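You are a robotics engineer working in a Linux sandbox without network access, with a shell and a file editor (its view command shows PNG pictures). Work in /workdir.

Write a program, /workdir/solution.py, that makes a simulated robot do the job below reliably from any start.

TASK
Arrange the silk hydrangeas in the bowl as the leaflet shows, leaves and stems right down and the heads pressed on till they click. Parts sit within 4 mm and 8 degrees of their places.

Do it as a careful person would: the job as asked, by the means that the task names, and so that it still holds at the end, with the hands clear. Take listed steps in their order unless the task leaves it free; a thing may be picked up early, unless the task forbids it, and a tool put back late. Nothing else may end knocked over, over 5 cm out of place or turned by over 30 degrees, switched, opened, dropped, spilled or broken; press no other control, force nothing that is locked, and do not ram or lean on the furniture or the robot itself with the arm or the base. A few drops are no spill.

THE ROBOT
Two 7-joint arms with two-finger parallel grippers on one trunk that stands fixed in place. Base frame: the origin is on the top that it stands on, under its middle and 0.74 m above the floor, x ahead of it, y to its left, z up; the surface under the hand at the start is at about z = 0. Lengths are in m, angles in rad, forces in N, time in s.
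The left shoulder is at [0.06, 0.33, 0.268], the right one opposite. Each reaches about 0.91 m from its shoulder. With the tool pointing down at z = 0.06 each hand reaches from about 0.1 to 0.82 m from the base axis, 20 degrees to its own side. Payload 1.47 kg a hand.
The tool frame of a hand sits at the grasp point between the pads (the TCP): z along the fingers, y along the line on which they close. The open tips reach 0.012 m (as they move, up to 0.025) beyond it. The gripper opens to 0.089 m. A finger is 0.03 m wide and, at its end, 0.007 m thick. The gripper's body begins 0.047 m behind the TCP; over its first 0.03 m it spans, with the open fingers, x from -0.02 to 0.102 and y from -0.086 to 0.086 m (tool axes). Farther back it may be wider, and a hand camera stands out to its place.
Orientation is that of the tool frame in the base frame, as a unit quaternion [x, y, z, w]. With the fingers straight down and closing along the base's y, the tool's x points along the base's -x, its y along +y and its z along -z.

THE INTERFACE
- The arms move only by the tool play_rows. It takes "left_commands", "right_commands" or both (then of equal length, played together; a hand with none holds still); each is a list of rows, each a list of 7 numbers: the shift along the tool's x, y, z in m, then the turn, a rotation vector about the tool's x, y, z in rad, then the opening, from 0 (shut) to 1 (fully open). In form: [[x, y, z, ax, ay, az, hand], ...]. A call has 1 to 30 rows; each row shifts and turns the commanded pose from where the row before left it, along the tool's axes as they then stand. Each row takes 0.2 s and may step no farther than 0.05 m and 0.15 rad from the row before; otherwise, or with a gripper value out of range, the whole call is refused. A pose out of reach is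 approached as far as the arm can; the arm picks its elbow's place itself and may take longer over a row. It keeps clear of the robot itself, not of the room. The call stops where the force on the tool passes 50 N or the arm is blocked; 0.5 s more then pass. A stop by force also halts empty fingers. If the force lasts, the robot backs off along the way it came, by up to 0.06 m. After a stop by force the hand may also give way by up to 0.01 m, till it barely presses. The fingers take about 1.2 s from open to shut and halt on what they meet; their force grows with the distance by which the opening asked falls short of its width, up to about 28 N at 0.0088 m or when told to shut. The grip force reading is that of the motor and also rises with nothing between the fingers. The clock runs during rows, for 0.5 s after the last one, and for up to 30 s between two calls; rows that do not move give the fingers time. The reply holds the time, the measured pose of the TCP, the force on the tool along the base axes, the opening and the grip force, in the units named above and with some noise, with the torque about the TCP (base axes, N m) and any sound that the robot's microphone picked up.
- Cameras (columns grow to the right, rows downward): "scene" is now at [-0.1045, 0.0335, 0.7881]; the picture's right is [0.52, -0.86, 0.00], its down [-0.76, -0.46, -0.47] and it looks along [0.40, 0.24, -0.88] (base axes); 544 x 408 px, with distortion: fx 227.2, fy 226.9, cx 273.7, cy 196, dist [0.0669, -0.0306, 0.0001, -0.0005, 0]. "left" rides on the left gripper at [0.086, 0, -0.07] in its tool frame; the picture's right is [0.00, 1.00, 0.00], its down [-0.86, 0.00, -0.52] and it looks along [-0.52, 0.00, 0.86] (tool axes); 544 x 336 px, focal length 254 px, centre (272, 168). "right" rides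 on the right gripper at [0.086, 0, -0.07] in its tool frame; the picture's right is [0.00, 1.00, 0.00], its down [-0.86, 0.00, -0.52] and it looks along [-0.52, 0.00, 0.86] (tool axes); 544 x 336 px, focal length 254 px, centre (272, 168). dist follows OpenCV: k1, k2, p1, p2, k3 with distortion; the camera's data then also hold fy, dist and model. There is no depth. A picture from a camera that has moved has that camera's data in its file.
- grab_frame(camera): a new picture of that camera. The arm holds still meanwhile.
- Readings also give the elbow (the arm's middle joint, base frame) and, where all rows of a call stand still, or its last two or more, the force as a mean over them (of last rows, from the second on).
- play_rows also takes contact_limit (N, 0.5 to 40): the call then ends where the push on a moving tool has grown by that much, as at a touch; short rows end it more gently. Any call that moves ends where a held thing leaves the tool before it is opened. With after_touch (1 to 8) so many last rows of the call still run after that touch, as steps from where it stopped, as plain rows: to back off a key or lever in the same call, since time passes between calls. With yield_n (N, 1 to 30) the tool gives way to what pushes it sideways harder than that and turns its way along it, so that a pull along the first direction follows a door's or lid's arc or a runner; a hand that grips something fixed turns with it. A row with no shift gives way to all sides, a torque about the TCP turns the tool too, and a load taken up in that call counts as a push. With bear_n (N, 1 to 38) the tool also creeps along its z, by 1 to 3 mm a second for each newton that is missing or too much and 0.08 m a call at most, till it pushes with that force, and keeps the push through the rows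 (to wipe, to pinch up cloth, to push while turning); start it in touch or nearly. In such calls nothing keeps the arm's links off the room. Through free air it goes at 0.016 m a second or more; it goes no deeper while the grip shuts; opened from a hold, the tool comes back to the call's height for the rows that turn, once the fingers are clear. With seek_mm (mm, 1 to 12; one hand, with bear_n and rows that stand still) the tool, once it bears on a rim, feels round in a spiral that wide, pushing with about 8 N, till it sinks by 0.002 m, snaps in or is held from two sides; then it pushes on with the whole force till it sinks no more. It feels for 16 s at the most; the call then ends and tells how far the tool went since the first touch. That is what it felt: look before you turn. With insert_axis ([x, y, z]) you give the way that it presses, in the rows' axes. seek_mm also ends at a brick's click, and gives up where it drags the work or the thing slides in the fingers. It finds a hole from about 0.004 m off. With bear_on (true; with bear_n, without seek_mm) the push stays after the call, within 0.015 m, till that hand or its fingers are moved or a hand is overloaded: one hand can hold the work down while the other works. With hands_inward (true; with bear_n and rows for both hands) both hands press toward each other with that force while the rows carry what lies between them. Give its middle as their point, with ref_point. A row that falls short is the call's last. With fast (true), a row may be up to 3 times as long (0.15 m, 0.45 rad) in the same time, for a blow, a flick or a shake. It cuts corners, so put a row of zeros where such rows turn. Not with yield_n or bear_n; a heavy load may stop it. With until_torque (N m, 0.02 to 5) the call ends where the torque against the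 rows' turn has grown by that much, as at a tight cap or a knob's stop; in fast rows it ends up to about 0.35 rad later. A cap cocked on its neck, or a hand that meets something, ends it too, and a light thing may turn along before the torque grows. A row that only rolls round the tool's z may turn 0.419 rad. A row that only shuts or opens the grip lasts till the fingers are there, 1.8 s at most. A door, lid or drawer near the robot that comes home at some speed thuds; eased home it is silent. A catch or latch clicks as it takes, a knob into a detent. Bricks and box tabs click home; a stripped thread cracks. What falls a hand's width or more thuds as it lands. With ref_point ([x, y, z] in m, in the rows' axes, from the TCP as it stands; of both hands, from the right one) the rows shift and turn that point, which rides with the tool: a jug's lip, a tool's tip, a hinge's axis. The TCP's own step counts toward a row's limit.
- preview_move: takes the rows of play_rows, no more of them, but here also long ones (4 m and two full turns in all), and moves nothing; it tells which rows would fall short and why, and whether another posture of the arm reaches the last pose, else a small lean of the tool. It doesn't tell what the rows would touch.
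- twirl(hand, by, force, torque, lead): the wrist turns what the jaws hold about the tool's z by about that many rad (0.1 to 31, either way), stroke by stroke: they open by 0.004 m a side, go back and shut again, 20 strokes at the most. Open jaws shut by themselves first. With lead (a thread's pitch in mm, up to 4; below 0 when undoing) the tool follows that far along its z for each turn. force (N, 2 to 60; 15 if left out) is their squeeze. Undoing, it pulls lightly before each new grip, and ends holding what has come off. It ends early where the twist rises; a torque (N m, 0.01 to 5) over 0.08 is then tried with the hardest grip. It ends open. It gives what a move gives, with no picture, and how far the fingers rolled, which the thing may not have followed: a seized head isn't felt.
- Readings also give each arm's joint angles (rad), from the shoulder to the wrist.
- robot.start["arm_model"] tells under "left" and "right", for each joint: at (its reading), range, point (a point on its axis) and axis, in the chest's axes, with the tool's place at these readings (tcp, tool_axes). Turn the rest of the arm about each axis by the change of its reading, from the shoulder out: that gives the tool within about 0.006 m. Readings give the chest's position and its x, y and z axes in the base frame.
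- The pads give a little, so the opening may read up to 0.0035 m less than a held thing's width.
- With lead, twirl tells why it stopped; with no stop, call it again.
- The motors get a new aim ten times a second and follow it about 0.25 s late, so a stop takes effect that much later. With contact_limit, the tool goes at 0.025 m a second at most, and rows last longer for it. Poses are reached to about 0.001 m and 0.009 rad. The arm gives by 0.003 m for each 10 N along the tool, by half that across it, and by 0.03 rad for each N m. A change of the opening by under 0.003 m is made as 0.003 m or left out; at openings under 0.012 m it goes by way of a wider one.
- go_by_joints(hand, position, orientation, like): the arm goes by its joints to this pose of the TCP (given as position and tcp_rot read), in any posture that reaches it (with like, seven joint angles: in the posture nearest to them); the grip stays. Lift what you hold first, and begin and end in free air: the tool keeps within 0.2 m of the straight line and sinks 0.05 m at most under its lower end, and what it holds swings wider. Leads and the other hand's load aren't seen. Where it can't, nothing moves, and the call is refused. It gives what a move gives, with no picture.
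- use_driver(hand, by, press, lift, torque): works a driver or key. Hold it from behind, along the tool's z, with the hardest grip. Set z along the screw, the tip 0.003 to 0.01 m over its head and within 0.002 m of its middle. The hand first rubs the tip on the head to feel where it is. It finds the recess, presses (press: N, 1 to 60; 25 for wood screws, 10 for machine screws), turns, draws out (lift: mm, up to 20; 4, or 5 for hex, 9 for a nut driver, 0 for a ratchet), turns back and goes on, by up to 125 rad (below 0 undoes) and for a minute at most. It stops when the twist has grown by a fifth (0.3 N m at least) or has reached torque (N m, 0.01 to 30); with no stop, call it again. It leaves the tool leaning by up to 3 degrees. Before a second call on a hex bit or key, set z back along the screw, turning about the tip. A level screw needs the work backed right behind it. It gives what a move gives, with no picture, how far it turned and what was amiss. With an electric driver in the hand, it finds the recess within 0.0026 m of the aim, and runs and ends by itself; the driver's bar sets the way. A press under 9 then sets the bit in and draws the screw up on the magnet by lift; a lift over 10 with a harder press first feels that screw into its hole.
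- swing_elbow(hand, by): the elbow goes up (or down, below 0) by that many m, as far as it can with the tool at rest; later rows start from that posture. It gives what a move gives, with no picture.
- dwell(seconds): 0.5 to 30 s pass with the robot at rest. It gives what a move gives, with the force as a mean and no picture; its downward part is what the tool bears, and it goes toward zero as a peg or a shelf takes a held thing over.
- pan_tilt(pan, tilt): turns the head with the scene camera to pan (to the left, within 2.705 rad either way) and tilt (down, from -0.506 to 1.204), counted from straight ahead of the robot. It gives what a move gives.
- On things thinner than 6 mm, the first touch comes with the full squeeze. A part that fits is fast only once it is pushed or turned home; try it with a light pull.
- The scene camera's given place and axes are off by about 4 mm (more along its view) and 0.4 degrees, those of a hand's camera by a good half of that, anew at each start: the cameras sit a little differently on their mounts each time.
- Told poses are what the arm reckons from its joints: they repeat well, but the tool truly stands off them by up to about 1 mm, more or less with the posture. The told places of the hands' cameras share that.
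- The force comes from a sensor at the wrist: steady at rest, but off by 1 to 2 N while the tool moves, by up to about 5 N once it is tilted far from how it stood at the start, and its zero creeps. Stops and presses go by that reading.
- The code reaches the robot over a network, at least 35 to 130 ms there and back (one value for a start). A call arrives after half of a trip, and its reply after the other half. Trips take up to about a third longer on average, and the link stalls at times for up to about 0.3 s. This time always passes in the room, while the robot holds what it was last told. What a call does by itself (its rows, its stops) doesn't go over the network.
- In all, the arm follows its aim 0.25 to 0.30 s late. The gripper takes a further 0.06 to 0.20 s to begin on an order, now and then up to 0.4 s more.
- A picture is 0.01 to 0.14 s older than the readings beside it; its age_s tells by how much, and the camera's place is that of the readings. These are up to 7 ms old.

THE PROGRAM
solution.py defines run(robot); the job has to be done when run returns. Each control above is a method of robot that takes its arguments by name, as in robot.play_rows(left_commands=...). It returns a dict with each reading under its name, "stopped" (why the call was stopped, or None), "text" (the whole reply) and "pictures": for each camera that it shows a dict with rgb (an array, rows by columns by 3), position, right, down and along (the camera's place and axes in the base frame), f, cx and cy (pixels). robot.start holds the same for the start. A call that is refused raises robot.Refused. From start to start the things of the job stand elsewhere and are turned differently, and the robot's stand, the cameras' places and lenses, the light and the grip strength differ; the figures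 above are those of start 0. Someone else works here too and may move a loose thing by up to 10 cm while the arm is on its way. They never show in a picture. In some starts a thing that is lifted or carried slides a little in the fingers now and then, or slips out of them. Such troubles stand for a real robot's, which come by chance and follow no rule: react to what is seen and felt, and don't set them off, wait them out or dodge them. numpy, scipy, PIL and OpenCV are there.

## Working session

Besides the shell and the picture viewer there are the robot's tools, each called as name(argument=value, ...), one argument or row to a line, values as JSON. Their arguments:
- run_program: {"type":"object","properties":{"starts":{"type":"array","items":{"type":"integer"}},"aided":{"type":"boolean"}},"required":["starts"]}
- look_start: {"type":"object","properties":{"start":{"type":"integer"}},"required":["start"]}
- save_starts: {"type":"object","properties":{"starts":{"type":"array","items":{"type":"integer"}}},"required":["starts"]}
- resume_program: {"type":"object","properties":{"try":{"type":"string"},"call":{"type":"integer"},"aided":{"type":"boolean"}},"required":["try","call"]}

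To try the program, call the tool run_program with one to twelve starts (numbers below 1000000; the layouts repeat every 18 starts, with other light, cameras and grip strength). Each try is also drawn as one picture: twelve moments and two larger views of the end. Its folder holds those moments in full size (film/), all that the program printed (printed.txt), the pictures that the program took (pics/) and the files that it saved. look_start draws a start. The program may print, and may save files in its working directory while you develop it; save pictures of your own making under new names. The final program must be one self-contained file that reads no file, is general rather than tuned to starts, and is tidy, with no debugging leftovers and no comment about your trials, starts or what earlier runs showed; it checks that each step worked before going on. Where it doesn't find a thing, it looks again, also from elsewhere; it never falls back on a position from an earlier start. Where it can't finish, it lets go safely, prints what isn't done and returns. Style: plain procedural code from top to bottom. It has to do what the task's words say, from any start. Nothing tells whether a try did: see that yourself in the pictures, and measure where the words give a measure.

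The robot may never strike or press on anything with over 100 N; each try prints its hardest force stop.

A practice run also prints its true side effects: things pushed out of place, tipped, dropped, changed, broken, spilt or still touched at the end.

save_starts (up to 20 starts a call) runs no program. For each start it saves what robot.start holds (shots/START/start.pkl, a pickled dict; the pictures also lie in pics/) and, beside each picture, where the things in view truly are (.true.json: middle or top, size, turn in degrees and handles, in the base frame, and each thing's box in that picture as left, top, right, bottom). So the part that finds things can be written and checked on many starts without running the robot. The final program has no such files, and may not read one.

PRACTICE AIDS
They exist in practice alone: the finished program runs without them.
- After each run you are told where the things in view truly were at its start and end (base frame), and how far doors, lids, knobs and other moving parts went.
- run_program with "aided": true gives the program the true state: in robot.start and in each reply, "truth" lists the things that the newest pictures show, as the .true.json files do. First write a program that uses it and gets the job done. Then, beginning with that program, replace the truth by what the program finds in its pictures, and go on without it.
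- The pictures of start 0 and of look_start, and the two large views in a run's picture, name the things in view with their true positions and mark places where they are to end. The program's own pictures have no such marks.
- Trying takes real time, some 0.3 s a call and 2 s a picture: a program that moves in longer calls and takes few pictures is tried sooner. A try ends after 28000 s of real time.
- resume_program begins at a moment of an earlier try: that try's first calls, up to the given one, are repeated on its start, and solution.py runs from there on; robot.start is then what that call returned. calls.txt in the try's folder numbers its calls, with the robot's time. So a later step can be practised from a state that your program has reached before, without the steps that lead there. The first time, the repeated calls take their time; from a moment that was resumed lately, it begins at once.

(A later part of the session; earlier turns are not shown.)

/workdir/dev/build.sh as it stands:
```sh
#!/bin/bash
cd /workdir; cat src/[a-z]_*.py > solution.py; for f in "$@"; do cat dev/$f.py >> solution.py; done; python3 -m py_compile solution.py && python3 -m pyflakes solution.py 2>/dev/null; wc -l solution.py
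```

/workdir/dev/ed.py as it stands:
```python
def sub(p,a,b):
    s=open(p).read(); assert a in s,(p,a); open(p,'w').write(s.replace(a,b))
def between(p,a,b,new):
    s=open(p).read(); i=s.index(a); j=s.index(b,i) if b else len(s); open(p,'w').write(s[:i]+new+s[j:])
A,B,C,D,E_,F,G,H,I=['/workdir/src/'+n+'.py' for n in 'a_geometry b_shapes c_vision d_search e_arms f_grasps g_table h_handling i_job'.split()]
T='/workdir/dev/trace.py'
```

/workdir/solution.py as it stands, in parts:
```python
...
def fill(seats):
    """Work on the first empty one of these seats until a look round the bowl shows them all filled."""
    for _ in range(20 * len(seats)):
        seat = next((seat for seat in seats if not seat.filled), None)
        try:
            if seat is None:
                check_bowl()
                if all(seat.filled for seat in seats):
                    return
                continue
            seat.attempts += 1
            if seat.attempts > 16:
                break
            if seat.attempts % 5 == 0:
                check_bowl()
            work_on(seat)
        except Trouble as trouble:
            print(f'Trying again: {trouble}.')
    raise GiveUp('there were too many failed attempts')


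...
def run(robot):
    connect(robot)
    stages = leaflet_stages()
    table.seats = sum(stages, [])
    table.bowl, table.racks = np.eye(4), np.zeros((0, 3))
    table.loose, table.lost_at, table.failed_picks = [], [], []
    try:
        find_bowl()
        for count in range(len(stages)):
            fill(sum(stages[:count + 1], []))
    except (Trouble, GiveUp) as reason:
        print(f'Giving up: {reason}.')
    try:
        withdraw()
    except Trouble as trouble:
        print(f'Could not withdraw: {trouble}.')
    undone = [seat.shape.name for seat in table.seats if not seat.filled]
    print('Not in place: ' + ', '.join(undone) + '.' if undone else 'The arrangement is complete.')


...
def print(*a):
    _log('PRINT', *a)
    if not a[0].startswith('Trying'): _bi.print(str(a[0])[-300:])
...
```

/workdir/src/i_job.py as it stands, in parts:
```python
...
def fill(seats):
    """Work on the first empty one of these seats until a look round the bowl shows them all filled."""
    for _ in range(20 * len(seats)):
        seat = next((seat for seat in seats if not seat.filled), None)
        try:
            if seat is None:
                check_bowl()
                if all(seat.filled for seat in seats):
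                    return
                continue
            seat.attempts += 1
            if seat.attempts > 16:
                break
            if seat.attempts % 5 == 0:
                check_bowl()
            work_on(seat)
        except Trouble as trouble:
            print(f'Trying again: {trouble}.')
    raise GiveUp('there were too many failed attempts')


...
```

View /workdir/dev/v.png

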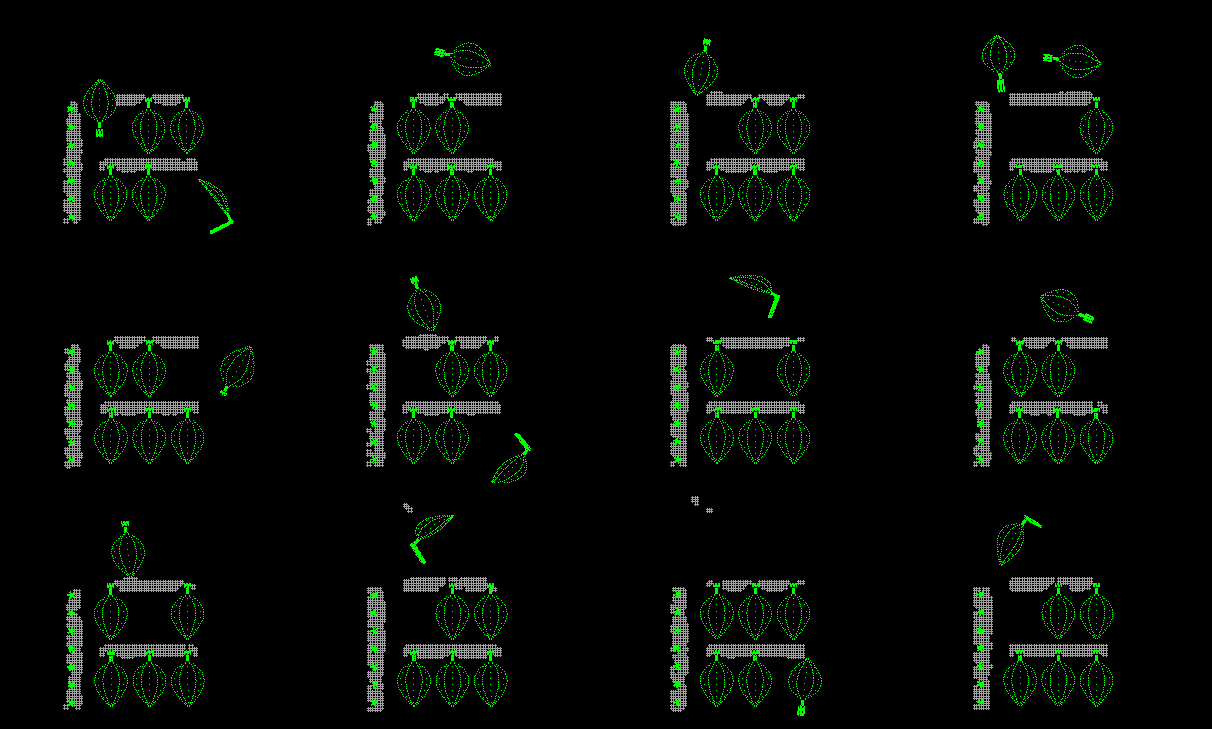

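run_program(
  starts=[234,235,236,237,238,240,242,246,248,249,250,251],
)

```text
start 234: the program ran to its end; ended at 815 s after 566 calls; force stops 0; side effects: none; picture: runs/023_start234/film.png
truly, at the start (base frame, m): hydrangea leaf middle [0.407, 0.05, 0.027], turned -1.0 degrees; hydrangea leaf middle [0.373, -0.032, 0.038], turned -180.0 degrees; hydrangea leaf middle [0.373, -0.096, 0.038], turned -180.0 degrees; hydrangea leaf middle [0.261, 0.032, 0.038], turned -180.0 degrees; hydrangea leaf middle [0.261, -0.032, 0.038], turned -180.0 degrees; hydrangea leaf middle [0.244, -0.133, 0.019], turned 30.0 degrees; long stem middle [0.402, 0.098, 0.07], turned -90.0 degrees; short stem middle [0.222, 0.098, 0.052], turned -90.0 degrees; short stem middle [0.252, 0.098, 0.052], turned -90.0 degrees; short stem middle [0.282, 0.098, 0.052], turned -90.0 degrees; short stem middle [0.312, 0.098, 0.052], turned -90.0 degrees; short stem middle [0.342, 0.098, 0.052], turned -90.0 degrees; short stem middle [0.372, 0.098, 0.052], turned -90.0 degrees; pink hydrangea head middle [0.322, 0.583, 0.049], turned -90.0 degrees; white hydrangea head middle [0.242, 0.663, 0.049], turned -90.0 degrees; blue hydrangea head middle [0.402, 0.583, 0.049], turned -90.0 degrees
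truly, at the end (base frame, m): hydrangea leaf middle [0.399, 0.346, 0.074], turned 30.0 degrees; hydrangea leaf middle [0.297, 0.406, 0.074], turned 90.0 degrees; hydrangea leaf middle [0.297, 0.171, 0.074], turned -90.0 degrees; hydrangea leaf middle [0.195, 0.23, 0.074], turned -150.0 degrees; hydrangea leaf middle [0.195, 0.347, 0.074], turned 150.0 degrees; hydrangea leaf middle [0.399, 0.229, 0.074], turned -30.0 degrees; long stem middle [0.297, 0.288, 0.099], turned -90.0 degrees; short stem middle [0.357, 0.288, 0.081], turned -151.0 degrees; short stem middle [0.327, 0.236, 0.081], turned -58.0 degrees; short stem middle [0.267, 0.236, 0.081], turned -61.0 degrees; short stem middle [0.237, 0.288, 0.081], turned -55.0 degrees; pink hydrangea head middle [0.297, 0.288, 0.165], turned -90.0 degrees; white hydrangea head middle [0.237, 0.288, 0.129], turned -91.0 degrees; blue hydrangea head middle [0.267, 0.34, 0.129], turned -60.0 degrees; white hydrangea head middle [0.327, 0.34, 0.129], turned -90.0 degrees; blue hydrangea head middle [0.267, 0.237, 0.129], turned -121.0 degrees
The arrangement is complete.

start 235: the program ran to its end; ended at 697 s after 500 calls; force stops 0; side effects: none; picture: runs/023_start235/film.png
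truly, at the start (base frame, m): hydrangea leaf middle [0.373, 0.032, 0.038], turned -180.0 degrees; hydrangea leaf middle [0.373, -0.032, 0.038], turned -180.0 degrees; hydrangea leaf middle [0.373, -0.096, 0.038], turned -180.0 degrees; hydrangea leaf middle [0.261, 0.032, 0.038], turned -180.0 degrees; hydrangea leaf middle [0.261, -0.032, 0.038], turned -180.0 degrees; hydrangea leaf middle [0.261, -0.096, 0.038], turned -180.0 degrees; long stem middle [0.402, 0.098, 0.07], turned -90.0 degrees; short stem middle [0.222, 0.098, 0.052], turned -90.0 degrees; short stem middle [0.252, 0.098, 0.052], turned -90.0 degrees; short stem middle [0.282, 0.098, 0.052], turned -90.0 degrees; short stem middle [0.312, 0.098, 0.052], turned -90.0 degrees; short stem middle [0.342, 0.098, 0.052], turned -90.0 degrees; short stem middle [0.372, 0.098, 0.052], turned -90.0 degrees; pink hydrangea head middle [0.322, 0.583, 0.049], turned -90.0 degrees; white hydrangea head middle [0.242, 0.663, 0.049], turned -90.0 degrees; blue hydrangea head middle [0.402, 0.583, 0.049], turned -90.0 degrees
truly, at the end (base frame, m): hydrangea leaf middle [0.399, 0.229, 0.074], turned -30.0 degrees; hydrangea leaf middle [0.297, 0.406, 0.074], turned 90.0 degrees; hydrangea leaf middle [0.399, 0.347, 0.074], turned 30.0 degrees; hydrangea leaf middle [0.195, 0.347, 0.074], turned 150.0 degrees; hydrangea leaf middle [0.195, 0.229, 0.074], turned -150.0 degrees; hydrangea leaf middle [0.297, 0.17, 0.074], turned -90.0 degrees; long stem middle [0.297, 0.288, 0.099], turned -90.0 degrees; short stem middle [0.357, 0.288, 0.081], turned -150.0 degrees; short stem middle [0.327, 0.236, 0.081], turned -118.0 degrees; short stem middle [0.267, 0.236, 0.081], turned -120.0 degrees; short stem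 middle [0.237, 0.288, 0.081], turned -30.0 degrees; pink hydrangea head middle [0.297, 0.289, 0.165], turned -90.0 degrees; white hydrangea head middle [0.327, 0.34, 0.129], turned -90.0 degrees; blue hydrangea head middle [0.267, 0.34, 0.129], turned -71.0 degrees; white hydrangea head middle [0.237, 0.288, 0.129], turned -90.0 degrees; blue hydrangea head middle [0.267, 0.236, 0.129], turned -120.0 degrees
The arrangement is complete.

start 236: the program ran to its end; ended at 722 s after 495 calls; force stops 0; side effects: none; picture: runs/023_start236/film.png
truly, at the start (base frame, m): hydrangea leaf middle [0.373, 0.032, 0.038], turned -180.0 degrees; hydrangea leaf middle [0.373, -0.032, 0.038], turned -180.0 degrees; hydrangea leaf middle [0.373, -0.096, 0.038], turned -180.0 degrees; hydrangea leaf middle [0.261, 0.032, 0.038], turned -180.0 degrees; hydrangea leaf middle [0.261, -0.032, 0.038], turned -180.0 degrees; hydrangea leaf middle [0.261, -0.096, 0.038], turned -180.0 degrees; long stem middle [0.402, 0.098, 0.07], turned -90.0 degrees; short stem middle [0.222, 0.098, 0.052], turned -90.0 degrees; short stem middle [0.252, 0.098, 0.052], turned -90.0 degrees; short stem middle [0.282, 0.098, 0.052], turned -90.0 degrees; short stem middle [0.312, 0.098, 0.052], turned -90.0 degrees; short stem middle [0.342, 0.098, 0.052], turned -90.0 degrees; short stem middle [0.372, 0.098, 0.052], turned -90.0 degrees; pink hydrangea head middle [0.322, 0.583, 0.049], turned -90.0 degrees; blue hydrangea head middle [0.402, 0.583, 0.049], turned -90.0 degrees; white hydrangea head middle [0.322, 0.663, 0.049], turned -90.0 degrees
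truly, at the end (base frame, m): hydrangea leaf middle [0.195, 0.347, 0.074], turned 150.0 degrees; hydrangea leaf middle [0.297, 0.406, 0.074], turned 90.0 degrees; hydrangea leaf middle [0.399, 0.23, 0.074], turned -30.0 degrees; hydrangea leaf middle [0.195, 0.229, 0.074], turned -150.0 degrees; hydrangea leaf middle [0.297, 0.17, 0.074], turned -90.0 degrees; hydrangea leaf middle [0.399, 0.347, 0.074], turned 30.0 degrees; long stem middle [0.297, 0.288, 0.099], turned -77.0 degrees; short stem middle [0.236, 0.288, 0.081], turned -72.0 degrees; short stem middle [0.327, 0.236, 0.081], turned -118.0 degrees; short stem middle [0.267, 0.236, 0.081], turned -60.0 degrees; short stem middle [0.357, 0.288, 0.081], turned -90.0 degrees; pink hydrangea head middle [0.297, 0.288, 0.165], turned -89.0 degrees; white hydrangea head middle [0.327, 0.341, 0.129], turned -90.0 degrees; blue hydrangea head middle [0.267, 0.34, 0.129], turned -60.0 degrees; white hydrangea head middle [0.236, 0.288, 0.129], turned -97.0 degrees; blue hydrangea head middle [0.267, 0.236, 0.129], turned -120.0 degrees
The arrangement is complete.

start 237: the program ran to its end; ended at 689 s after 503 calls; force stops 0; side effects: none; picture: runs/023_start237/film.png
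truly, at the start (base frame, m): hydrangea leaf middle [0.373, 0.032, 0.038], turned 180.0 degrees; hydrangea leaf middle [0.373, -0.032, 0.038], turned 180.0 degrees; hydrangea leaf middle [0.373, -0.096, 0.038], turned 180.0 degrees; hydrangea leaf middle [0.261, 0.032, 0.038], turned 180.0 degrees; hydrangea leaf middle [0.261, -0.032, 0.038], turned 180.0 degrees; hydrangea leaf middle [0.261, -0.096, 0.038], turned 180.0 degrees; long stem middle [0.402, 0.098, 0.07], turned -90.0 degrees; short stem middle [0.222, 0.098, 0.052], turned -90.0 degrees; short stem middle [0.252, 0.098, 0.052], turned -90.0 degrees; short stem middle [0.282, 0.098, 0.052], turned -90.0 degrees; short stem middle [0.312, 0.098, 0.052], turned -90.0 degrees; short stem middle [0.342, 0.098, 0.052], turned -90.0 degrees; short stem middle [0.372, 0.098, 0.052], turned -90.0 degrees; pink hydrangea head middle [0.322, 0.583, 0.049], turned -90.0 degrees; white hydrangea head middle [0.242, 0.663, 0.049], turned -90.0 degrees; blue hydrangea head middle [0.402, 0.583, 0.049], turned -90.0 degrees
truly, at the end (base frame, m): hydrangea leaf middle [0.195, 0.346, 0.074], turned 150.0 degrees; hydrangea leaf middle [0.297, 0.405, 0.074], turned 90.0 degrees; hydrangea leaf middle [0.399, 0.229, 0.074], turned -30.0 degrees; hydrangea leaf middle [0.195, 0.229, 0.074], turned -150.0 degrees; hydrangea leaf middle [0.297, 0.17, 0.074], turned -90.0 degrees; hydrangea leaf middle [0.399, 0.346, 0.074], turned 30.0 degrees; long stem middle [0.297, 0.288, 0.099], turned -90.0 degrees; short stem middle [0.237, 0.288, 0.081], turned -150.0 degrees; short stem middle [0.327, 0.236, 0.081], turned -118.0 degrees; short stem middle [0.267, 0.236, 0.081], turned -46.0 degrees; short stem middle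 [0.357, 0.288, 0.081], turned -151.0 degrees; pink hydrangea head middle [0.298, 0.288, 0.165], turned -90.0 degrees; white hydrangea head middle [0.327, 0.34, 0.129], turned -90.0 degrees; blue hydrangea head middle [0.267, 0.34, 0.129], turned -60.0 degrees; white hydrangea head middle [0.237, 0.288, 0.129], turned -90.0 degrees; blue hydrangea head middle [0.267, 0.236, 0.129], turned -120.0 degrees
The arrangement is complete.

start 238: the program ran to its end; ended at 692 s after 501 calls; force stops 0; side effects: none; picture: runs/023_start238/film.png
truly, at the start (base frame, m): hydrangea leaf middle [0.373, 0.032, 0.038], turned -180.0 degrees; hydrangea leaf middle [0.373, -0.032, 0.038], turned -180.0 degrees; hydrangea leaf middle [0.486, -0.053, 0.023], turned -103.0 degrees; hydrangea leaf middle [0.261, 0.032, 0.038], turned -180.0 degrees; hydrangea leaf middle [0.261, -0.032, 0.038], turned -180.0 degrees; hydrangea leaf middle [0.261, -0.096, 0.038], turned -180.0 degrees; long stem middle [0.402, 0.098, 0.07], turned -90.0 degrees; short stem middle [0.222, 0.098, 0.052], turned -90.0 degrees; short stem middle [0.252, 0.098, 0.052], turned -90.0 degrees; short stem middle [0.282, 0.098, 0.052], turned -90.0 degrees; short stem middle [0.312, 0.098, 0.052], turned -90.0 degrees; short stem middle [0.342, 0.098, 0.052], turned -90.0 degrees; short stem middle [0.372, 0.098, 0.052], turned -90.0 degrees; pink hydrangea head middle [0.322, 0.583, 0.049], turned -90.0 degrees; blue hydrangea head middle [0.402, 0.583, 0.049], turned -90.0 degrees; white hydrangea head middle [0.322, 0.663, 0.049], turned -90.0 degrees
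truly, at the end (base frame, m): hydrangea leaf middle [0.399, 0.346, 0.074], turned 30.0 degrees; hydrangea leaf middle [0.297, 0.406, 0.074], turned 90.0 degrees; hydrangea leaf middle [0.399, 0.23, 0.074], turned -30.0 degrees; hydrangea leaf middle [0.195, 0.229, 0.074], turned -150.0 degrees; hydrangea leaf middle [0.195, 0.346, 0.074], turned 150.0 degrees; hydrangea leaf middle [0.297, 0.17, 0.074], turned -90.0 degrees; long stem middle [0.297, 0.288, 0.099], turned -90.0 degrees; short stem middle [0.237, 0.288, 0.081], turned -45.0 degrees; short stem middle [0.327, 0.236, 0.081], turned -119.0 degrees; short stem middle [0.267, 0.236, 0.081], turned -60.0 degrees; short stem middle [0.357, 0.288, 0.081], turned -150.0 degrees; pink hydrangea head middle [0.297, 0.288, 0.165], turned -89.0 degrees; white hydrangea head middle [0.327, 0.34, 0.129], turned -90.0 degrees; blue hydrangea head middle [0.357, 0.288, 0.129], turned -171.0 degrees; white hydrangea head middle [0.237, 0.288, 0.129], turned -90.0 degrees; blue hydrangea head middle [0.267, 0.236, 0.129], turned -120.0 degrees
The arrangement is complete.

start 240: the program ran to its end; ended at 707 s after 507 calls; force stops 0; side effects: none; picture: runs/023_start240/film.png
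truly, at the start (base frame, m): hydrangea leaf middle [0.482, 0.067, 0.016], turned 3.0 degrees; hydrangea leaf middle [0.482, -0.058, 0.023], turned -97.0 degrees; hydrangea leaf middle [0.373, -0.096, 0.038], turned -180.0 degrees; hydrangea leaf middle [0.261, 0.032, 0.038], turned -180.0 degrees; hydrangea leaf middle [0.261, -0.032, 0.038], turned -180.0 degrees; hydrangea leaf middle [0.261, -0.096, 0.038], turned -180.0 degrees; long stem middle [0.402, 0.098, 0.07], turned -90.0 degrees; short stem middle [0.312, 0.098, 0.052], turned -90.0 degrees; short stem middle [0.342, 0.098, 0.052], turned -90.0 degrees; short stem middle [0.372, 0.098, 0.052], turned -90.0 degrees; pink hydrangea head middle [0.322, 0.583, 0.049], turned -90.0 degrees; white hydrangea head middle [0.242, 0.663, 0.049], turned -90.0 degrees; blue hydrangea head middle [0.402, 0.583, 0.049], turned -90.0 degrees; white hydrangea head middle [0.322, 0.663, 0.049], turned -90.0 degrees; blue hydrangea head middle [0.242, 0.503, 0.049], turned -90.0 degrees; white hydrangea head middle [0.322, 0.503, 0.049], turned -90.0 degrees
truly, at the end (base frame, m): hydrangea leaf middle [0.399, 0.229, 0.074], turned -30.0 degrees; hydrangea leaf middle [0.399, 0.347, 0.074], turned 30.0 degrees; hydrangea leaf middle [0.297, 0.17, 0.074], turned -90.0 degrees; hydrangea leaf middle [0.195, 0.346, 0.074], turned 150.0 degrees; hydrangea leaf middle [0.195, 0.229, 0.074], turned -150.0 degrees; hydrangea leaf middle [0.297, 0.406, 0.074], turned 90.0 degrees; long stem middle [0.297, 0.288, 0.099], turned -90.0 degrees; short stem middle [0.327, 0.236, 0.081], turned -43.0 degrees; short stem middle [0.267, 0.236, 0.081], turned -62.0 degrees; short stem middle [0.357, 0.288, 0.081], turned -31.0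 degrees; short stem middle [0.237, 0.288, 0.081], turned -149.0 degrees; pink hydrangea head middle [0.297, 0.288, 0.165], turned -90.0 degrees; white hydrangea head middle [0.327, 0.34, 0.129], turned -90.0 degrees; blue hydrangea head middle [0.267, 0.341, 0.129], turned -61.0 degrees; white hydrangea head middle [0.237, 0.288, 0.129], turned -89.0 degrees; blue hydrangea head middle [0.267, 0.236, 0.129], turned -121.0 degrees
The arrangement is complete.

start 242: the program ran to its end; ended at 783 s after 551 calls; force stops 0; side effects: none; picture: runs/023_start242/film.png
truly, at the start (base frame, m): hydrangea leaf middle [0.48, 0.016, 0.016], turned -160.0 degrees; hydrangea leaf middle [0.373, -0.032, 0.038], turned 180.0 degrees; hydrangea leaf middle [0.373, -0.096, 0.038], turned 180.0 degrees; hydrangea leaf middle [0.261, 0.032, 0.038], turned 180.0 degrees; hydrangea leaf middle [0.261, -0.032, 0.038], turned 180.0 degrees; hydrangea leaf middle [0.218, -0.123, 0.009], turned 140.0 degrees; long stem middle [0.402, 0.098, 0.07], turned -90.0 degrees; short stem middle [0.222, 0.098, 0.052], turned -90.0 degrees; short stem middle [0.252, 0.098, 0.052], turned -90.0 degrees; short stem middle [0.282, 0.098, 0.052], turned -90.0 degrees; short stem middle [0.312, 0.098, 0.052], turned -90.0 degrees; short stem middle [0.342, 0.098, 0.052], turned -90.0 degrees; short stem middle [0.372, 0.098, 0.052], turned -90.0 degrees; pink hydrangea head middle [0.322, 0.583, 0.049], turned -90.0 degrees; white hydrangea head middle [0.242, 0.663, 0.049], turned -90.0 degrees; blue hydrangea head middle [0.402, 0.583, 0.049], turned -90.0 degrees
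truly, at the end (base frame, m): hydrangea leaf middle [0.195, 0.347, 0.074], turned 150.0 degrees; hydrangea leaf middle [0.297, 0.171, 0.074], turned -90.0 degrees; hydrangea leaf middle [0.399, 0.347, 0.074], turned 30.0 degrees; hydrangea leaf middle [0.297, 0.406, 0.074], turned 90.0 degrees; hydrangea leaf middle [0.195, 0.229, 0.074], turned -150.0 degrees; hydrangea leaf middle [0.399, 0.229, 0.074], turned -30.0 degrees; long stem middle [0.296, 0.288, 0.099], turned -90.0 degrees; short stem middle [0.237, 0.288, 0.081], turned -135.0 degrees; short stem middle [0.326, 0.236, 0.081], turned -60.0 degrees; short stem middle [0.266, 0.236, 0.081], turned -62.0 degrees; short stem middle [0.357, 0.288, 0.081], turned -151.0 degrees; pink hydrangea head middle [0.295, 0.289, 0.165], turned -90.0 degrees; white hydrangea head middle [0.237, 0.288, 0.129], turned -90.0 degrees; blue hydrangea head middle [0.267, 0.34, 0.129], turned -60.0 degrees; white hydrangea head middle [0.327, 0.34, 0.129], turned -90.0 degrees; blue hydrangea head middle [0.266, 0.236, 0.129], turned -120.0 degrees
The arrangement is complete.

start 246: the program ran to its end; ended at 764 s after 554 calls; force stops 0; side effects: none; picture: runs/023_start246/film.png
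truly, at the start (base frame, m): hydrangea leaf middle [0.501, -0.005, 0.015], turned -46.0 degrees; hydrangea leaf middle [0.373, -0.032, 0.038], turned 180.0 degrees; hydrangea leaf middle [0.373, -0.096, 0.038], turned 180.0 degrees; hydrangea leaf middle [0.261, 0.032, 0.038], turned 180.0 degrees; hydrangea leaf middle [0.261, -0.032, 0.038], turned 180.0 degrees; hydrangea leaf middle [0.261, -0.096, 0.038], turned 180.0 degrees; long stem middle [0.402, 0.098, 0.07], turned -90.0 degrees; short stem middle [0.372, 0.098, 0.052], turned -90.0 degrees; pink hydrangea head middle [0.322, 0.583, 0.049], turned -90.0 degrees; white hydrangea head middle [0.242, 0.663, 0.049], turned -90.0 degrees; blue hydrangea head middle [0.402, 0.583, 0.049], turned -90.0 degrees; white hydrangea head middle [0.322, 0.663, 0.049], turned -90.0 degrees; blue hydrangea head middle [0.242, 0.503, 0.049], turned -90.0 degrees; white hydrangea head middle [0.322, 0.503, 0.049], turned -90.0 degrees; blue hydrangea head middle [0.242, 0.583, 0.049], turned -90.0 degrees; purple face cloth middle [0.606, -0.021, 0.027], its own corners [[0.63, 0.092, 0.003], [0.665, -0.027, 0.005], [0.569, -0.134, 0.003], [0.666, 0.001, 0.039]], 22% lying open
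truly, at the end (base frame, m): hydrangea leaf middle [0.399, 0.229, 0.074], turned -30.0 degrees; hydrangea leaf middle [0.297, 0.406, 0.074], turned 90.0 degrees; hydrangea leaf middle [0.399, 0.347, 0.074], turned 30.0 degrees; hydrangea leaf middle [0.195, 0.347, 0.074], turned 150.0 degrees; hydrangea leaf middle [0.195, 0.229, 0.074], turned -150.0 degrees; hydrangea leaf middle [0.298, 0.17, 0.074], turned -90.0 degrees; long stem middle [0.298, 0.288, 0.099], turned -90.0 degrees; short stem middle [0.327, 0.236, 0.081], turned -60.0 degrees; short stem middle [0.267, 0.236, 0.081], turned -62.0 degrees; short stem middle [0.357, 0.288, 0.081], turned -150.0 degrees; short stem middle [0.237, 0.288, 0.081], turned -44.0 degrees; pink hydrangea head middle [0.298, 0.288, 0.165], turned -94.0 degrees; white hydrangea head middle [0.327, 0.34, 0.129], turned -90.0 degrees; blue hydrangea head middle [0.265, 0.341, 0.129], turned -60.0 degrees; white hydrangea head middle [0.237, 0.288, 0.129], turned -90.0 degrees; blue hydrangea head middle [0.267, 0.236, 0.129], turned -120.0 degrees
The arrangement is complete.

start 248: the program ran to its end; ended at 718 s after 520 calls; force stops 0; side effects: none; picture: runs/023_start248/film.png
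truly, at the start (base frame, m): hydrangea leaf middle [0.373, 0.032, 0.038], turned -180.0 degrees; hydrangea leaf middle [0.373, -0.032, 0.038], turned -180.0 degrees; hydrangea leaf middle [0.373, -0.096, 0.038], turned -180.0 degrees; hydrangea leaf middle [0.261, 0.032, 0.038], turned -180.0 degrees; hydrangea leaf middle [0.261, -0.032, 0.038], turned -180.0 degrees; hydrangea leaf middle [0.261, -0.096, 0.038], turned -180.0 degrees; long stem middle [0.402, 0.098, 0.07], turned -90.0 degrees; short stem middle [0.222, 0.098, 0.052], turned -90.0 degrees; short stem middle [0.252, 0.098, 0.052], turned -90.0 degrees; short stem middle [0.282, 0.098, 0.052], turned -90.0 degrees; short stem middle [0.312, 0.098, 0.052], turned -90.0 degrees; short stem middle [0.342, 0.098, 0.052], turned -90.0 degrees; short stem middle [0.372, 0.098, 0.052], turned -90.0 degrees; pink hydrangea head middle [0.322, 0.583, 0.049], turned -90.0 degrees; white hydrangea head middle [0.242, 0.663, 0.049], turned -90.0 degrees; blue hydrangea head middle [0.402, 0.583, 0.049], turned -90.0 degrees
truly, at the end (base frame, m): hydrangea leaf middle [0.399, 0.23, 0.074], turned -30.0 degrees; hydrangea leaf middle [0.297, 0.406, 0.074], turned 90.0 degrees; hydrangea leaf middle [0.399, 0.347, 0.074], turned 30.0 degrees; hydrangea leaf middle [0.195, 0.346, 0.074], turned 150.0 degrees; hydrangea leaf middle [0.195, 0.229, 0.074], turned -150.0 degrees; hydrangea leaf middle [0.297, 0.171, 0.074], turned -90.0 degrees; long stem middle [0.297, 0.288, 0.099], turned -90.0 degrees; short stem middle [0.237, 0.288, 0.081], turned -30.0 degrees; short stem middle [0.327, 0.236, 0.081], turned -60.0 degrees; short stem middle [0.267, 0.236, 0.081], turned -61.0 degrees; short stem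 middle [0.357, 0.288, 0.081], turned 31.0 degrees; pink hydrangea head middle [0.297, 0.288, 0.165], turned -90.0 degrees; white hydrangea head middle [0.237, 0.288, 0.129], turned -90.0 degrees; blue hydrangea head middle [0.267, 0.34, 0.129], turned -59.0 degrees; white hydrangea head middle [0.327, 0.341, 0.129], turned -89.0 degrees; blue hydrangea head middle [0.267, 0.236, 0.129], turned -120.0 degrees
The arrangement is complete.

start 249: the program ran to its end; ended at 676 s after 493 calls; force stops 0; side effects: none; picture: runs/023_start249/film.png
truly, at the start (base frame, m): hydrangea leaf middle [0.488, 0.036, 0.016], turned 146.0 degrees; hydrangea leaf middle [0.373, -0.032, 0.038], turned 180.0 degrees; hydrangea leaf middle [0.373, -0.096, 0.038], turned 180.0 degrees; hydrangea leaf middle [0.261, 0.032, 0.038], turned 180.0 degrees; hydrangea leaf middle [0.261, -0.032, 0.038], turned 180.0 degrees; hydrangea leaf middle [0.261, -0.096, 0.038], turned 180.0 degrees; long stem middle [0.402, 0.098, 0.07], turned -90.0 degrees; short stem middle [0.252, 0.098, 0.052], turned -90.0 degrees; short stem middle [0.372, 0.098, 0.052], turned -90.0 degrees; pink hydrangea head middle [0.322, 0.583, 0.049], turned -90.0 degrees; white hydrangea head middle [0.242, 0.663, 0.049], turned -90.0 degrees; blue hydrangea head middle [0.402, 0.583, 0.049], turned -90.0 degrees; white hydrangea head middle [0.322, 0.663, 0.049], turned -90.0 degrees; blue hydrangea head middle [0.242, 0.503, 0.049], turned -90.0 degrees; white hydrangea head middle [0.322, 0.503, 0.049], turned -90.0 degrees; blue hydrangea head middle [0.242, 0.583, 0.049], turned -90.0 degrees
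truly, at the end (base frame, m): hydrangea leaf middle [0.399, 0.23, 0.074], turned -30.0 degrees; hydrangea leaf middle [0.297, 0.406, 0.074], turned 90.0 degrees; hydrangea leaf middle [0.398, 0.347, 0.074], turned 30.0 degrees; hydrangea leaf middle [0.195, 0.347, 0.074], turned 150.0 degrees; hydrangea leaf middle [0.195, 0.229, 0.074], turned -150.0 degrees; hydrangea leaf middle [0.298, 0.17, 0.074], turned -90.0 degrees; long stem middle [0.297, 0.288, 0.099], turned -89.0 degrees; short stem middle [0.357, 0.288, 0.081], turned -151.0 degrees; short stem middle [0.327, 0.236, 0.081], turned -118.0 degrees; short stem middle [0.267, 0.236, 0.081], turned -61.0 degrees; short stem middle [0.237, 0.287, 0.081], turned -28.0 degrees; pink hydrangea head middle [0.297, 0.289, 0.165], turned -90.0 degrees; white hydrangea head middle [0.327, 0.34, 0.129], turned -90.0 degrees; blue hydrangea head middle [0.357, 0.288, 0.129], turned 180.0 degrees; white hydrangea head middle [0.237, 0.287, 0.129], turned -89.0 degrees; blue hydrangea head middle [0.267, 0.34, 0.129], turned -60.0 degrees
The arrangement is complete.

start 250: the program ran to its end; ended at 711 s after 494 calls; force stops 0; side effects: none; picture: runs/023_start250/film.png
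truly, at the start (base frame, m): hydrangea leaf middle [0.373, 0.032, 0.038], turned -180.0 degrees; hydrangea leaf middle [0.373, -0.032, 0.038], turned -180.0 degrees; hydrangea leaf middle [0.373, -0.096, 0.038], turned -180.0 degrees; hydrangea leaf middle [0.261, 0.032, 0.038], turned -180.0 degrees; hydrangea leaf middle [0.261, -0.032, 0.038], turned -180.0 degrees; hydrangea leaf middle [0.261, -0.096, 0.038], turned -180.0 degrees; long stem middle [0.402, 0.098, 0.07], turned -90.0 degrees; short stem middle [0.252, 0.098, 0.052], turned -90.0 degrees; short stem middle [0.282, 0.098, 0.052], turned -90.0 degrees; short stem middle [0.312, 0.098, 0.052], turned -90.0 degrees; short stem middle [0.342, 0.098, 0.052], turned -90.0 degrees; short stem middle [0.372, 0.098, 0.052], turned -90.0 degrees; pink hydrangea head middle [0.322, 0.583, 0.049], turned -90.0 degrees; blue hydrangea head middle [0.402, 0.583, 0.049], turned -90.0 degrees; white hydrangea head middle [0.322, 0.663, 0.049], turned -90.0 degrees; blue hydrangea head middle [0.242, 0.503, 0.049], turned -90.0 degrees
truly, at the end (base frame, m): hydrangea leaf middle [0.399, 0.23, 0.074], turned -30.0 degrees; hydrangea leaf middle [0.298, 0.406, 0.074], turned 90.0 degrees; hydrangea leaf middle [0.399, 0.347, 0.074], turned 30.0 degrees; hydrangea leaf middle [0.195, 0.347, 0.074], turned 150.0 degrees; hydrangea leaf middle [0.195, 0.23, 0.074], turned -150.0 degrees; hydrangea leaf middle [0.297, 0.171, 0.074], turned -90.0 degrees; long stem middle [0.297, 0.289, 0.099], turned -90.0 degrees; short stem middle [0.357, 0.288, 0.081], turned -30.0 degrees; short stem middle [0.327, 0.236, 0.081], turned -117.0 degrees; short stem middle [0.267, 0.236, 0.081], turned -61.0 degrees; short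 stem middle [0.237, 0.289, 0.081], turned -31.0 degrees; pink hydrangea head middle [0.297, 0.289, 0.165], turned -90.0 degrees; white hydrangea head middle [0.327, 0.34, 0.129], turned -90.0 degrees; blue hydrangea head middle [0.267, 0.341, 0.129], turned -60.0 degrees; white hydrangea head middle [0.237, 0.289, 0.129], turned -90.0 degrees; blue hydrangea head middle [0.267, 0.236, 0.129], turned -120.0 degrees
The arrangement is complete.

start 251: the program ran to its end; ended at 732 s after 522 calls; force stops 0; side effects: none; picture: runs/023_start251/film.png
truly, at the start (base frame, m): hydrangea leaf middle [0.373, 0.032, 0.038], turned -180.0 degrees; hydrangea leaf middle [0.485, -0.022, 0.023], turned -90.0 degrees; hydrangea leaf middle [0.373, -0.096, 0.038], turned -180.0 degrees; hydrangea leaf middle [0.261, 0.032, 0.038], turned -180.0 degrees; hydrangea leaf middle [0.261, -0.032, 0.038], turned -180.0 degrees; hydrangea leaf middle [0.261, -0.096, 0.038], turned -180.0 degrees; long stem middle [0.402, 0.098, 0.07], turned -90.0 degrees; short stem middle [0.282, 0.098, 0.052], turned -90.0 degrees; short stem middle [0.312, 0.098, 0.052], turned -90.0 degrees; short stem middle [0.342, 0.098, 0.052], turned -90.0 degrees; short stem middle [0.372, 0.098, 0.052], turned -90.0 degrees; pink hydrangea head middle [0.322, 0.583, 0.049], turned -90.0 degrees; white hydrangea head middle [0.242, 0.663, 0.049], turned -90.0 degrees; blue hydrangea head middle [0.402, 0.583, 0.049], turned -90.0 degrees; white hydrangea head middle [0.322, 0.663, 0.049], turned -90.0 degrees; blue hydrangea head middle [0.242, 0.503, 0.049], turned -90.0 degrees
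truly, at the end (base frame, m): hydrangea leaf middle [0.399, 0.347, 0.074], turned 30.0 degrees; hydrangea leaf middle [0.399, 0.229, 0.074], turned -30.0 degrees; hydrangea leaf middle [0.298, 0.17, 0.074], turned -90.0 degrees; hydrangea leaf middle [0.195, 0.229, 0.074], turned -150.0 degrees; hydrangea leaf middle [0.195, 0.347, 0.074], turned 150.0 degrees; hydrangea leaf middle [0.297, 0.406, 0.074], turned 90.0 degrees; long stem middle [0.297, 0.288, 0.099], turned -90.0 degrees; short stem middle [0.357, 0.288, 0.081], turned -150.0 degrees; short stem middle [0.327, 0.236, 0.081], turned -119.0 degrees; short stem middle [0.267, 0.236, 0.081], turned -46.0 degrees; short stem middle [0.237, 0.288, 0.081], turned -135.0 degrees; pink hydrangea head middle [0.297, 0.288, 0.165], turned -90.0 degrees; white hydrangea head middle [0.327, 0.34, 0.129], turned -90.0 degrees; blue hydrangea head middle [0.267, 0.34, 0.129], turned -60.0 degrees; white hydrangea head middle [0.238, 0.288, 0.129], turned -90.0 degrees; blue hydrangea head middle [0.267, 0.236, 0.129], turned -120.0 degrees
The arrangement is complete.
```

```bash
cd /workdir; cp -r src /tmp/src_023; for d in runs/023_*; do echo -n "${d:14}: "; grep PRINT $d/out.txt | grep -v complete | cut -c1-6,13-90 | tr '\n' ';' | sed 's/Trying again: //g; s/  */ /g'; echo; done; echo; grep -h "  play\|  swing\|REFUSED" runs/02[23]*/out.txt | grep -v "heard: snap" | awk '{print $2,$3,$4,$5}' | sort | uniq -c | sort -rn | head -20; grep -H "leant\|hardest press\|thud" runs/02[23]*/out.txt | cut -c1-250
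```

```text
234:  185.4 the leaf shifted in the fingers.;
235: 
236: 
237: 
238: 
240:  193.7 the leaf shifted in the fingers.; 339.6 the short stem shifted in the fingers.;
242:  225.9 the leaf slipped out of the right hand.; 298.8 the leaf shifted in the fingers.;
246: 
248:  160.3 the leaf shifted in the fingers.; 399.1 the short stem shifted in the fingers.;
249: 
250: 
251:  130.0 the leaf shifted in the fingers.; 173.3 the leaf shifted in the fingers.; 389.6 the short stem shifted in the fingers.;

      3 play pick_up right False
      1 play travel right False
      1 play draw_back right False
```

```bash
cd /workdir; cat > /tmp/e3.py <<'EOF'
exec(open('/workdir/dev/ed.py').read())
sub(I, "    except (Trouble, GiveUp) as reason:", "    except (Trouble, GiveUp, robot.Refused) as reason:")
sub(I, """    except Trouble as trouble:
        print(f'Could not withdraw: {trouble}.')""", """    except (Trouble, robot.Refused) as reason:
        print(f'Could not withdraw: {reason}.')""")
EOF
python3 /tmp/e3.py; dev/build.sh; python3 - <<'EOF'
import ast, re, collections
src=open('/workdir/solution.py').read(); tree=ast.parse(src)
loads=collections.Counter(n.id for n in ast.walk(tree) if isinstance(n,ast.Name) and isinstance(n.ctx,ast.Load))
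attrs=collections.Counter(n.attr for n in ast.walk(tree) if isinstance(n,ast.Attribute) and isinstance(n.ctx,ast.Load))
for n in tree.body:
    names=[n.name] if isinstance(n,(ast.FunctionDef,ast.ClassDef)) else [x.id for x in ast.walk(n) if isinstance(x,ast.Name) and isinstance(x.ctx,ast.Store)] if isinstance(n,ast.Assign) else [(a.asname or a.name) for a in n.names] if isinstance(n,(ast.Import,ast.ImportFrom)) else []
    for m in names:
        if not loads[m]: print('unused top', m)
for f in ast.walk(tree):
    if isinstance(f,ast.FunctionDef):
        used={x.id for x in ast.walk(f) if isinstance(x,ast.Name) and isinstance(x.ctx,ast.Load)}
        for m in {x.id for x in ast.walk(f) if isinstance(x,ast.Name) and isinstance(x.ctx,ast.Store)}|{a.arg for a in f.args.args}:
            if m not in used and m!='_': print('unused in', f.name, m)
for c in ast.walk(tree):
    if isinstance(c,ast.Call) and getattr(c.func,'id','')=='Record':
        for k in c.keywords:
            if not attrs[k.arg]: print('unused field', k.arg)
L=src.split('\n'); print('over 120:', sum(len(l)>120 for l in L), 'max', max(map(len,L)))
for i,l in enumerate(L):
    if len(l)>120: print(i+1,len(l),l.strip()[:150])
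print([w for w in ('open(','truth','pickle','debug','start ','trial','run ') if w in src])
import numpy as np
r=np.zeros((0,3)); print(r[np.unique(np.floor(r/0.004),axis=0,return_index=True)[1]].shape)
EOF
```

```text
1506 solution.py
unused top run
unused field support
over 120: 31 max 137
144 121 halo = np.array([(-8, 0, 36), (0, 0, 50), (6, 11, 41), (6, -11, 41), (46, 35, 43), (46, -35, 43), (100, 0, 22)]) * MM
352 122 return cv2.warpPerspective(image, warp, size[::-1], flags=cv2.INTER_LINEAR | cv2.WARP_INVERSE_MAP, borderValue=np.nan)
401 126 errors = np.concatenate([misses(view, pose, *match) for (view, _), pose, match in zip(sightings, unpack(x), matches)])
456 123 """A grid of voxels round centre, each with the share of the views whose maps are set there, if a part can be there."""
460 123 slices = np.array([level_slice(view, shares, corner + (0, 0, z), step, size) for view, shares in zip(views, maps)])
505 128 upright = Rotation.from_rotvec(random.normal(0, 0.1, (4000, 3))) * Rotation.from_euler('z', random.uniform(0, 7, (4000, 1)))
513 129 rotations, places = turns.reshape(count, 24, 3, 3) @ rotations[keep, None], places[keep, None] + 5 * MM * nudges[..., :3]
627 123 """Easy joint angles that put the tool at target, or None. The wrist rolls freely at first, then keeps to its range."""
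632 126 angles = np.array([model['axis'][0][2] * np.radians(heading(target[:3, 3] - model['point'][0])), -0.4, 0, 2.4, 0, 1.1, 0])
770 122 return frame(point) @ turn('z', bearing) @ turn('y', pitch + 90) @ turn('z', 90) @ shift(z=-distance) @ inverse(MOUNT)
775 123 hands = [(rig.lens[each].offset @ tool(each), hand_boxes(width(each))[:8 if each == hand else None]) for each in OTHER]
812 131 return [each for each in grasps if all(clearance(each.hold, gape, points) > 0 for gape in (each.width + 2 * MM, each.opening))]
822 121 grasps += [grasp(middle @ turn('z', bearing) @ shift(x=outward * MM) @ EDGEWISE @ turn('z', roll), beyond, 2, 22,
833 126 grasps = [grasp(shift(z=(length - 13.5) * MM) @ turn('z', spin) @ DOWN, 15.5, 12, 27, True) for spin in range(0, 360, 30)]
834 123 grasps += [grasp(shift(z=z * MM) @ turn('z', spin) @ SIDEWAYS @ turn('z', roll), 2.5, width, 26, cost=spin % 180 / 200)
838 123 grasp(shift(z=z * MM) @ SIDEWAYS @ turn('z', roll) @ turn('y', pitch), 2.5, width, width + 10, cost=1, aside=aside)
893 123 level = frame(rotation=[np.cross(across, up), across, up]) @ frame(-(holds['left'][:3, 3] + holds['right'][:3, 3]) / 2)
911 123 table = Record()  # the bowl's pose, its seats, the racks, the loose parts known, and where picks failed or parts were lost
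1028 136 table.loose = [part for part in table.loose if not (filled_now and part.shape is seat.shape and near(part.pose, pose, 8 * MM, 180))]
1068 127 for part in find_parts(views, shape, len(empty) - len(loose(shape)), table.loose + seated_parts(), table.bowl, centre):
1069 126 seat = next((seat for seat in empty if sits_in(seat, part.pose) and (seat.clicked or shape.kind != 'head')), None)
1088 137 offsets = [(0.06, -0.32), (0.04, 0.3), (0.03, 0), (0.15, -0.4), (-0.08, -0.3), (0.15, 0.1), (-0.08, 0.4), (0.15, 0.45), (0.05, -0.6)]
1136 128 cost = grasp.cost + abs(skew) / 15 + 3 * (abs(skew) > 20) + angle_between(pose[:3, 0], (1, 0, 0)) / 180 - pose[1, 3] / 4
1140 125 yield Record(hand=hand, part=part, grasp=grasp, skew=skew, cost=cost + detour + awkward + 5 * failures - urgency)
1147 125 for option in sorted((option for part in loose(shape) for option in pick_options(part)), key=lambda option: option.cost):
1174 126 """The first leg for a hand at pose that takes a part out from under the bowl and its leaves, so that it can be lifted."""
1179 123 steps = [leg * share for share in (0.2, 0.4, 0.6, 0.8)] + [leg + (0, 0, rise) for rise in np.arange(0, 0.1, 0.008)]
1275 124 seen, support = max((fit(pieces, guess, views, (3, 0.4, 3, 1.5, 5, 1.5), pinch, (10, 6, 3, 2, 2)) for guess in guesses),
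1283 121 The other hand looks about along the line on which they close, so that a pivot shows. Returns the hand's own view."""
1346 123 if not (play(taker, [target @ shift(z=-0.035)]) and play(taker, [target], contact_limit=5) and close_on(taker, grasp)):
1381 131 take_reply(rig.robot.play_rows(left_commands=[[0] * 7] * 15, bear_n=8, yield_n=1, insert_axis=(-tool('left')[2, :3]).tolist()))
['start ']
(0, 3)
```

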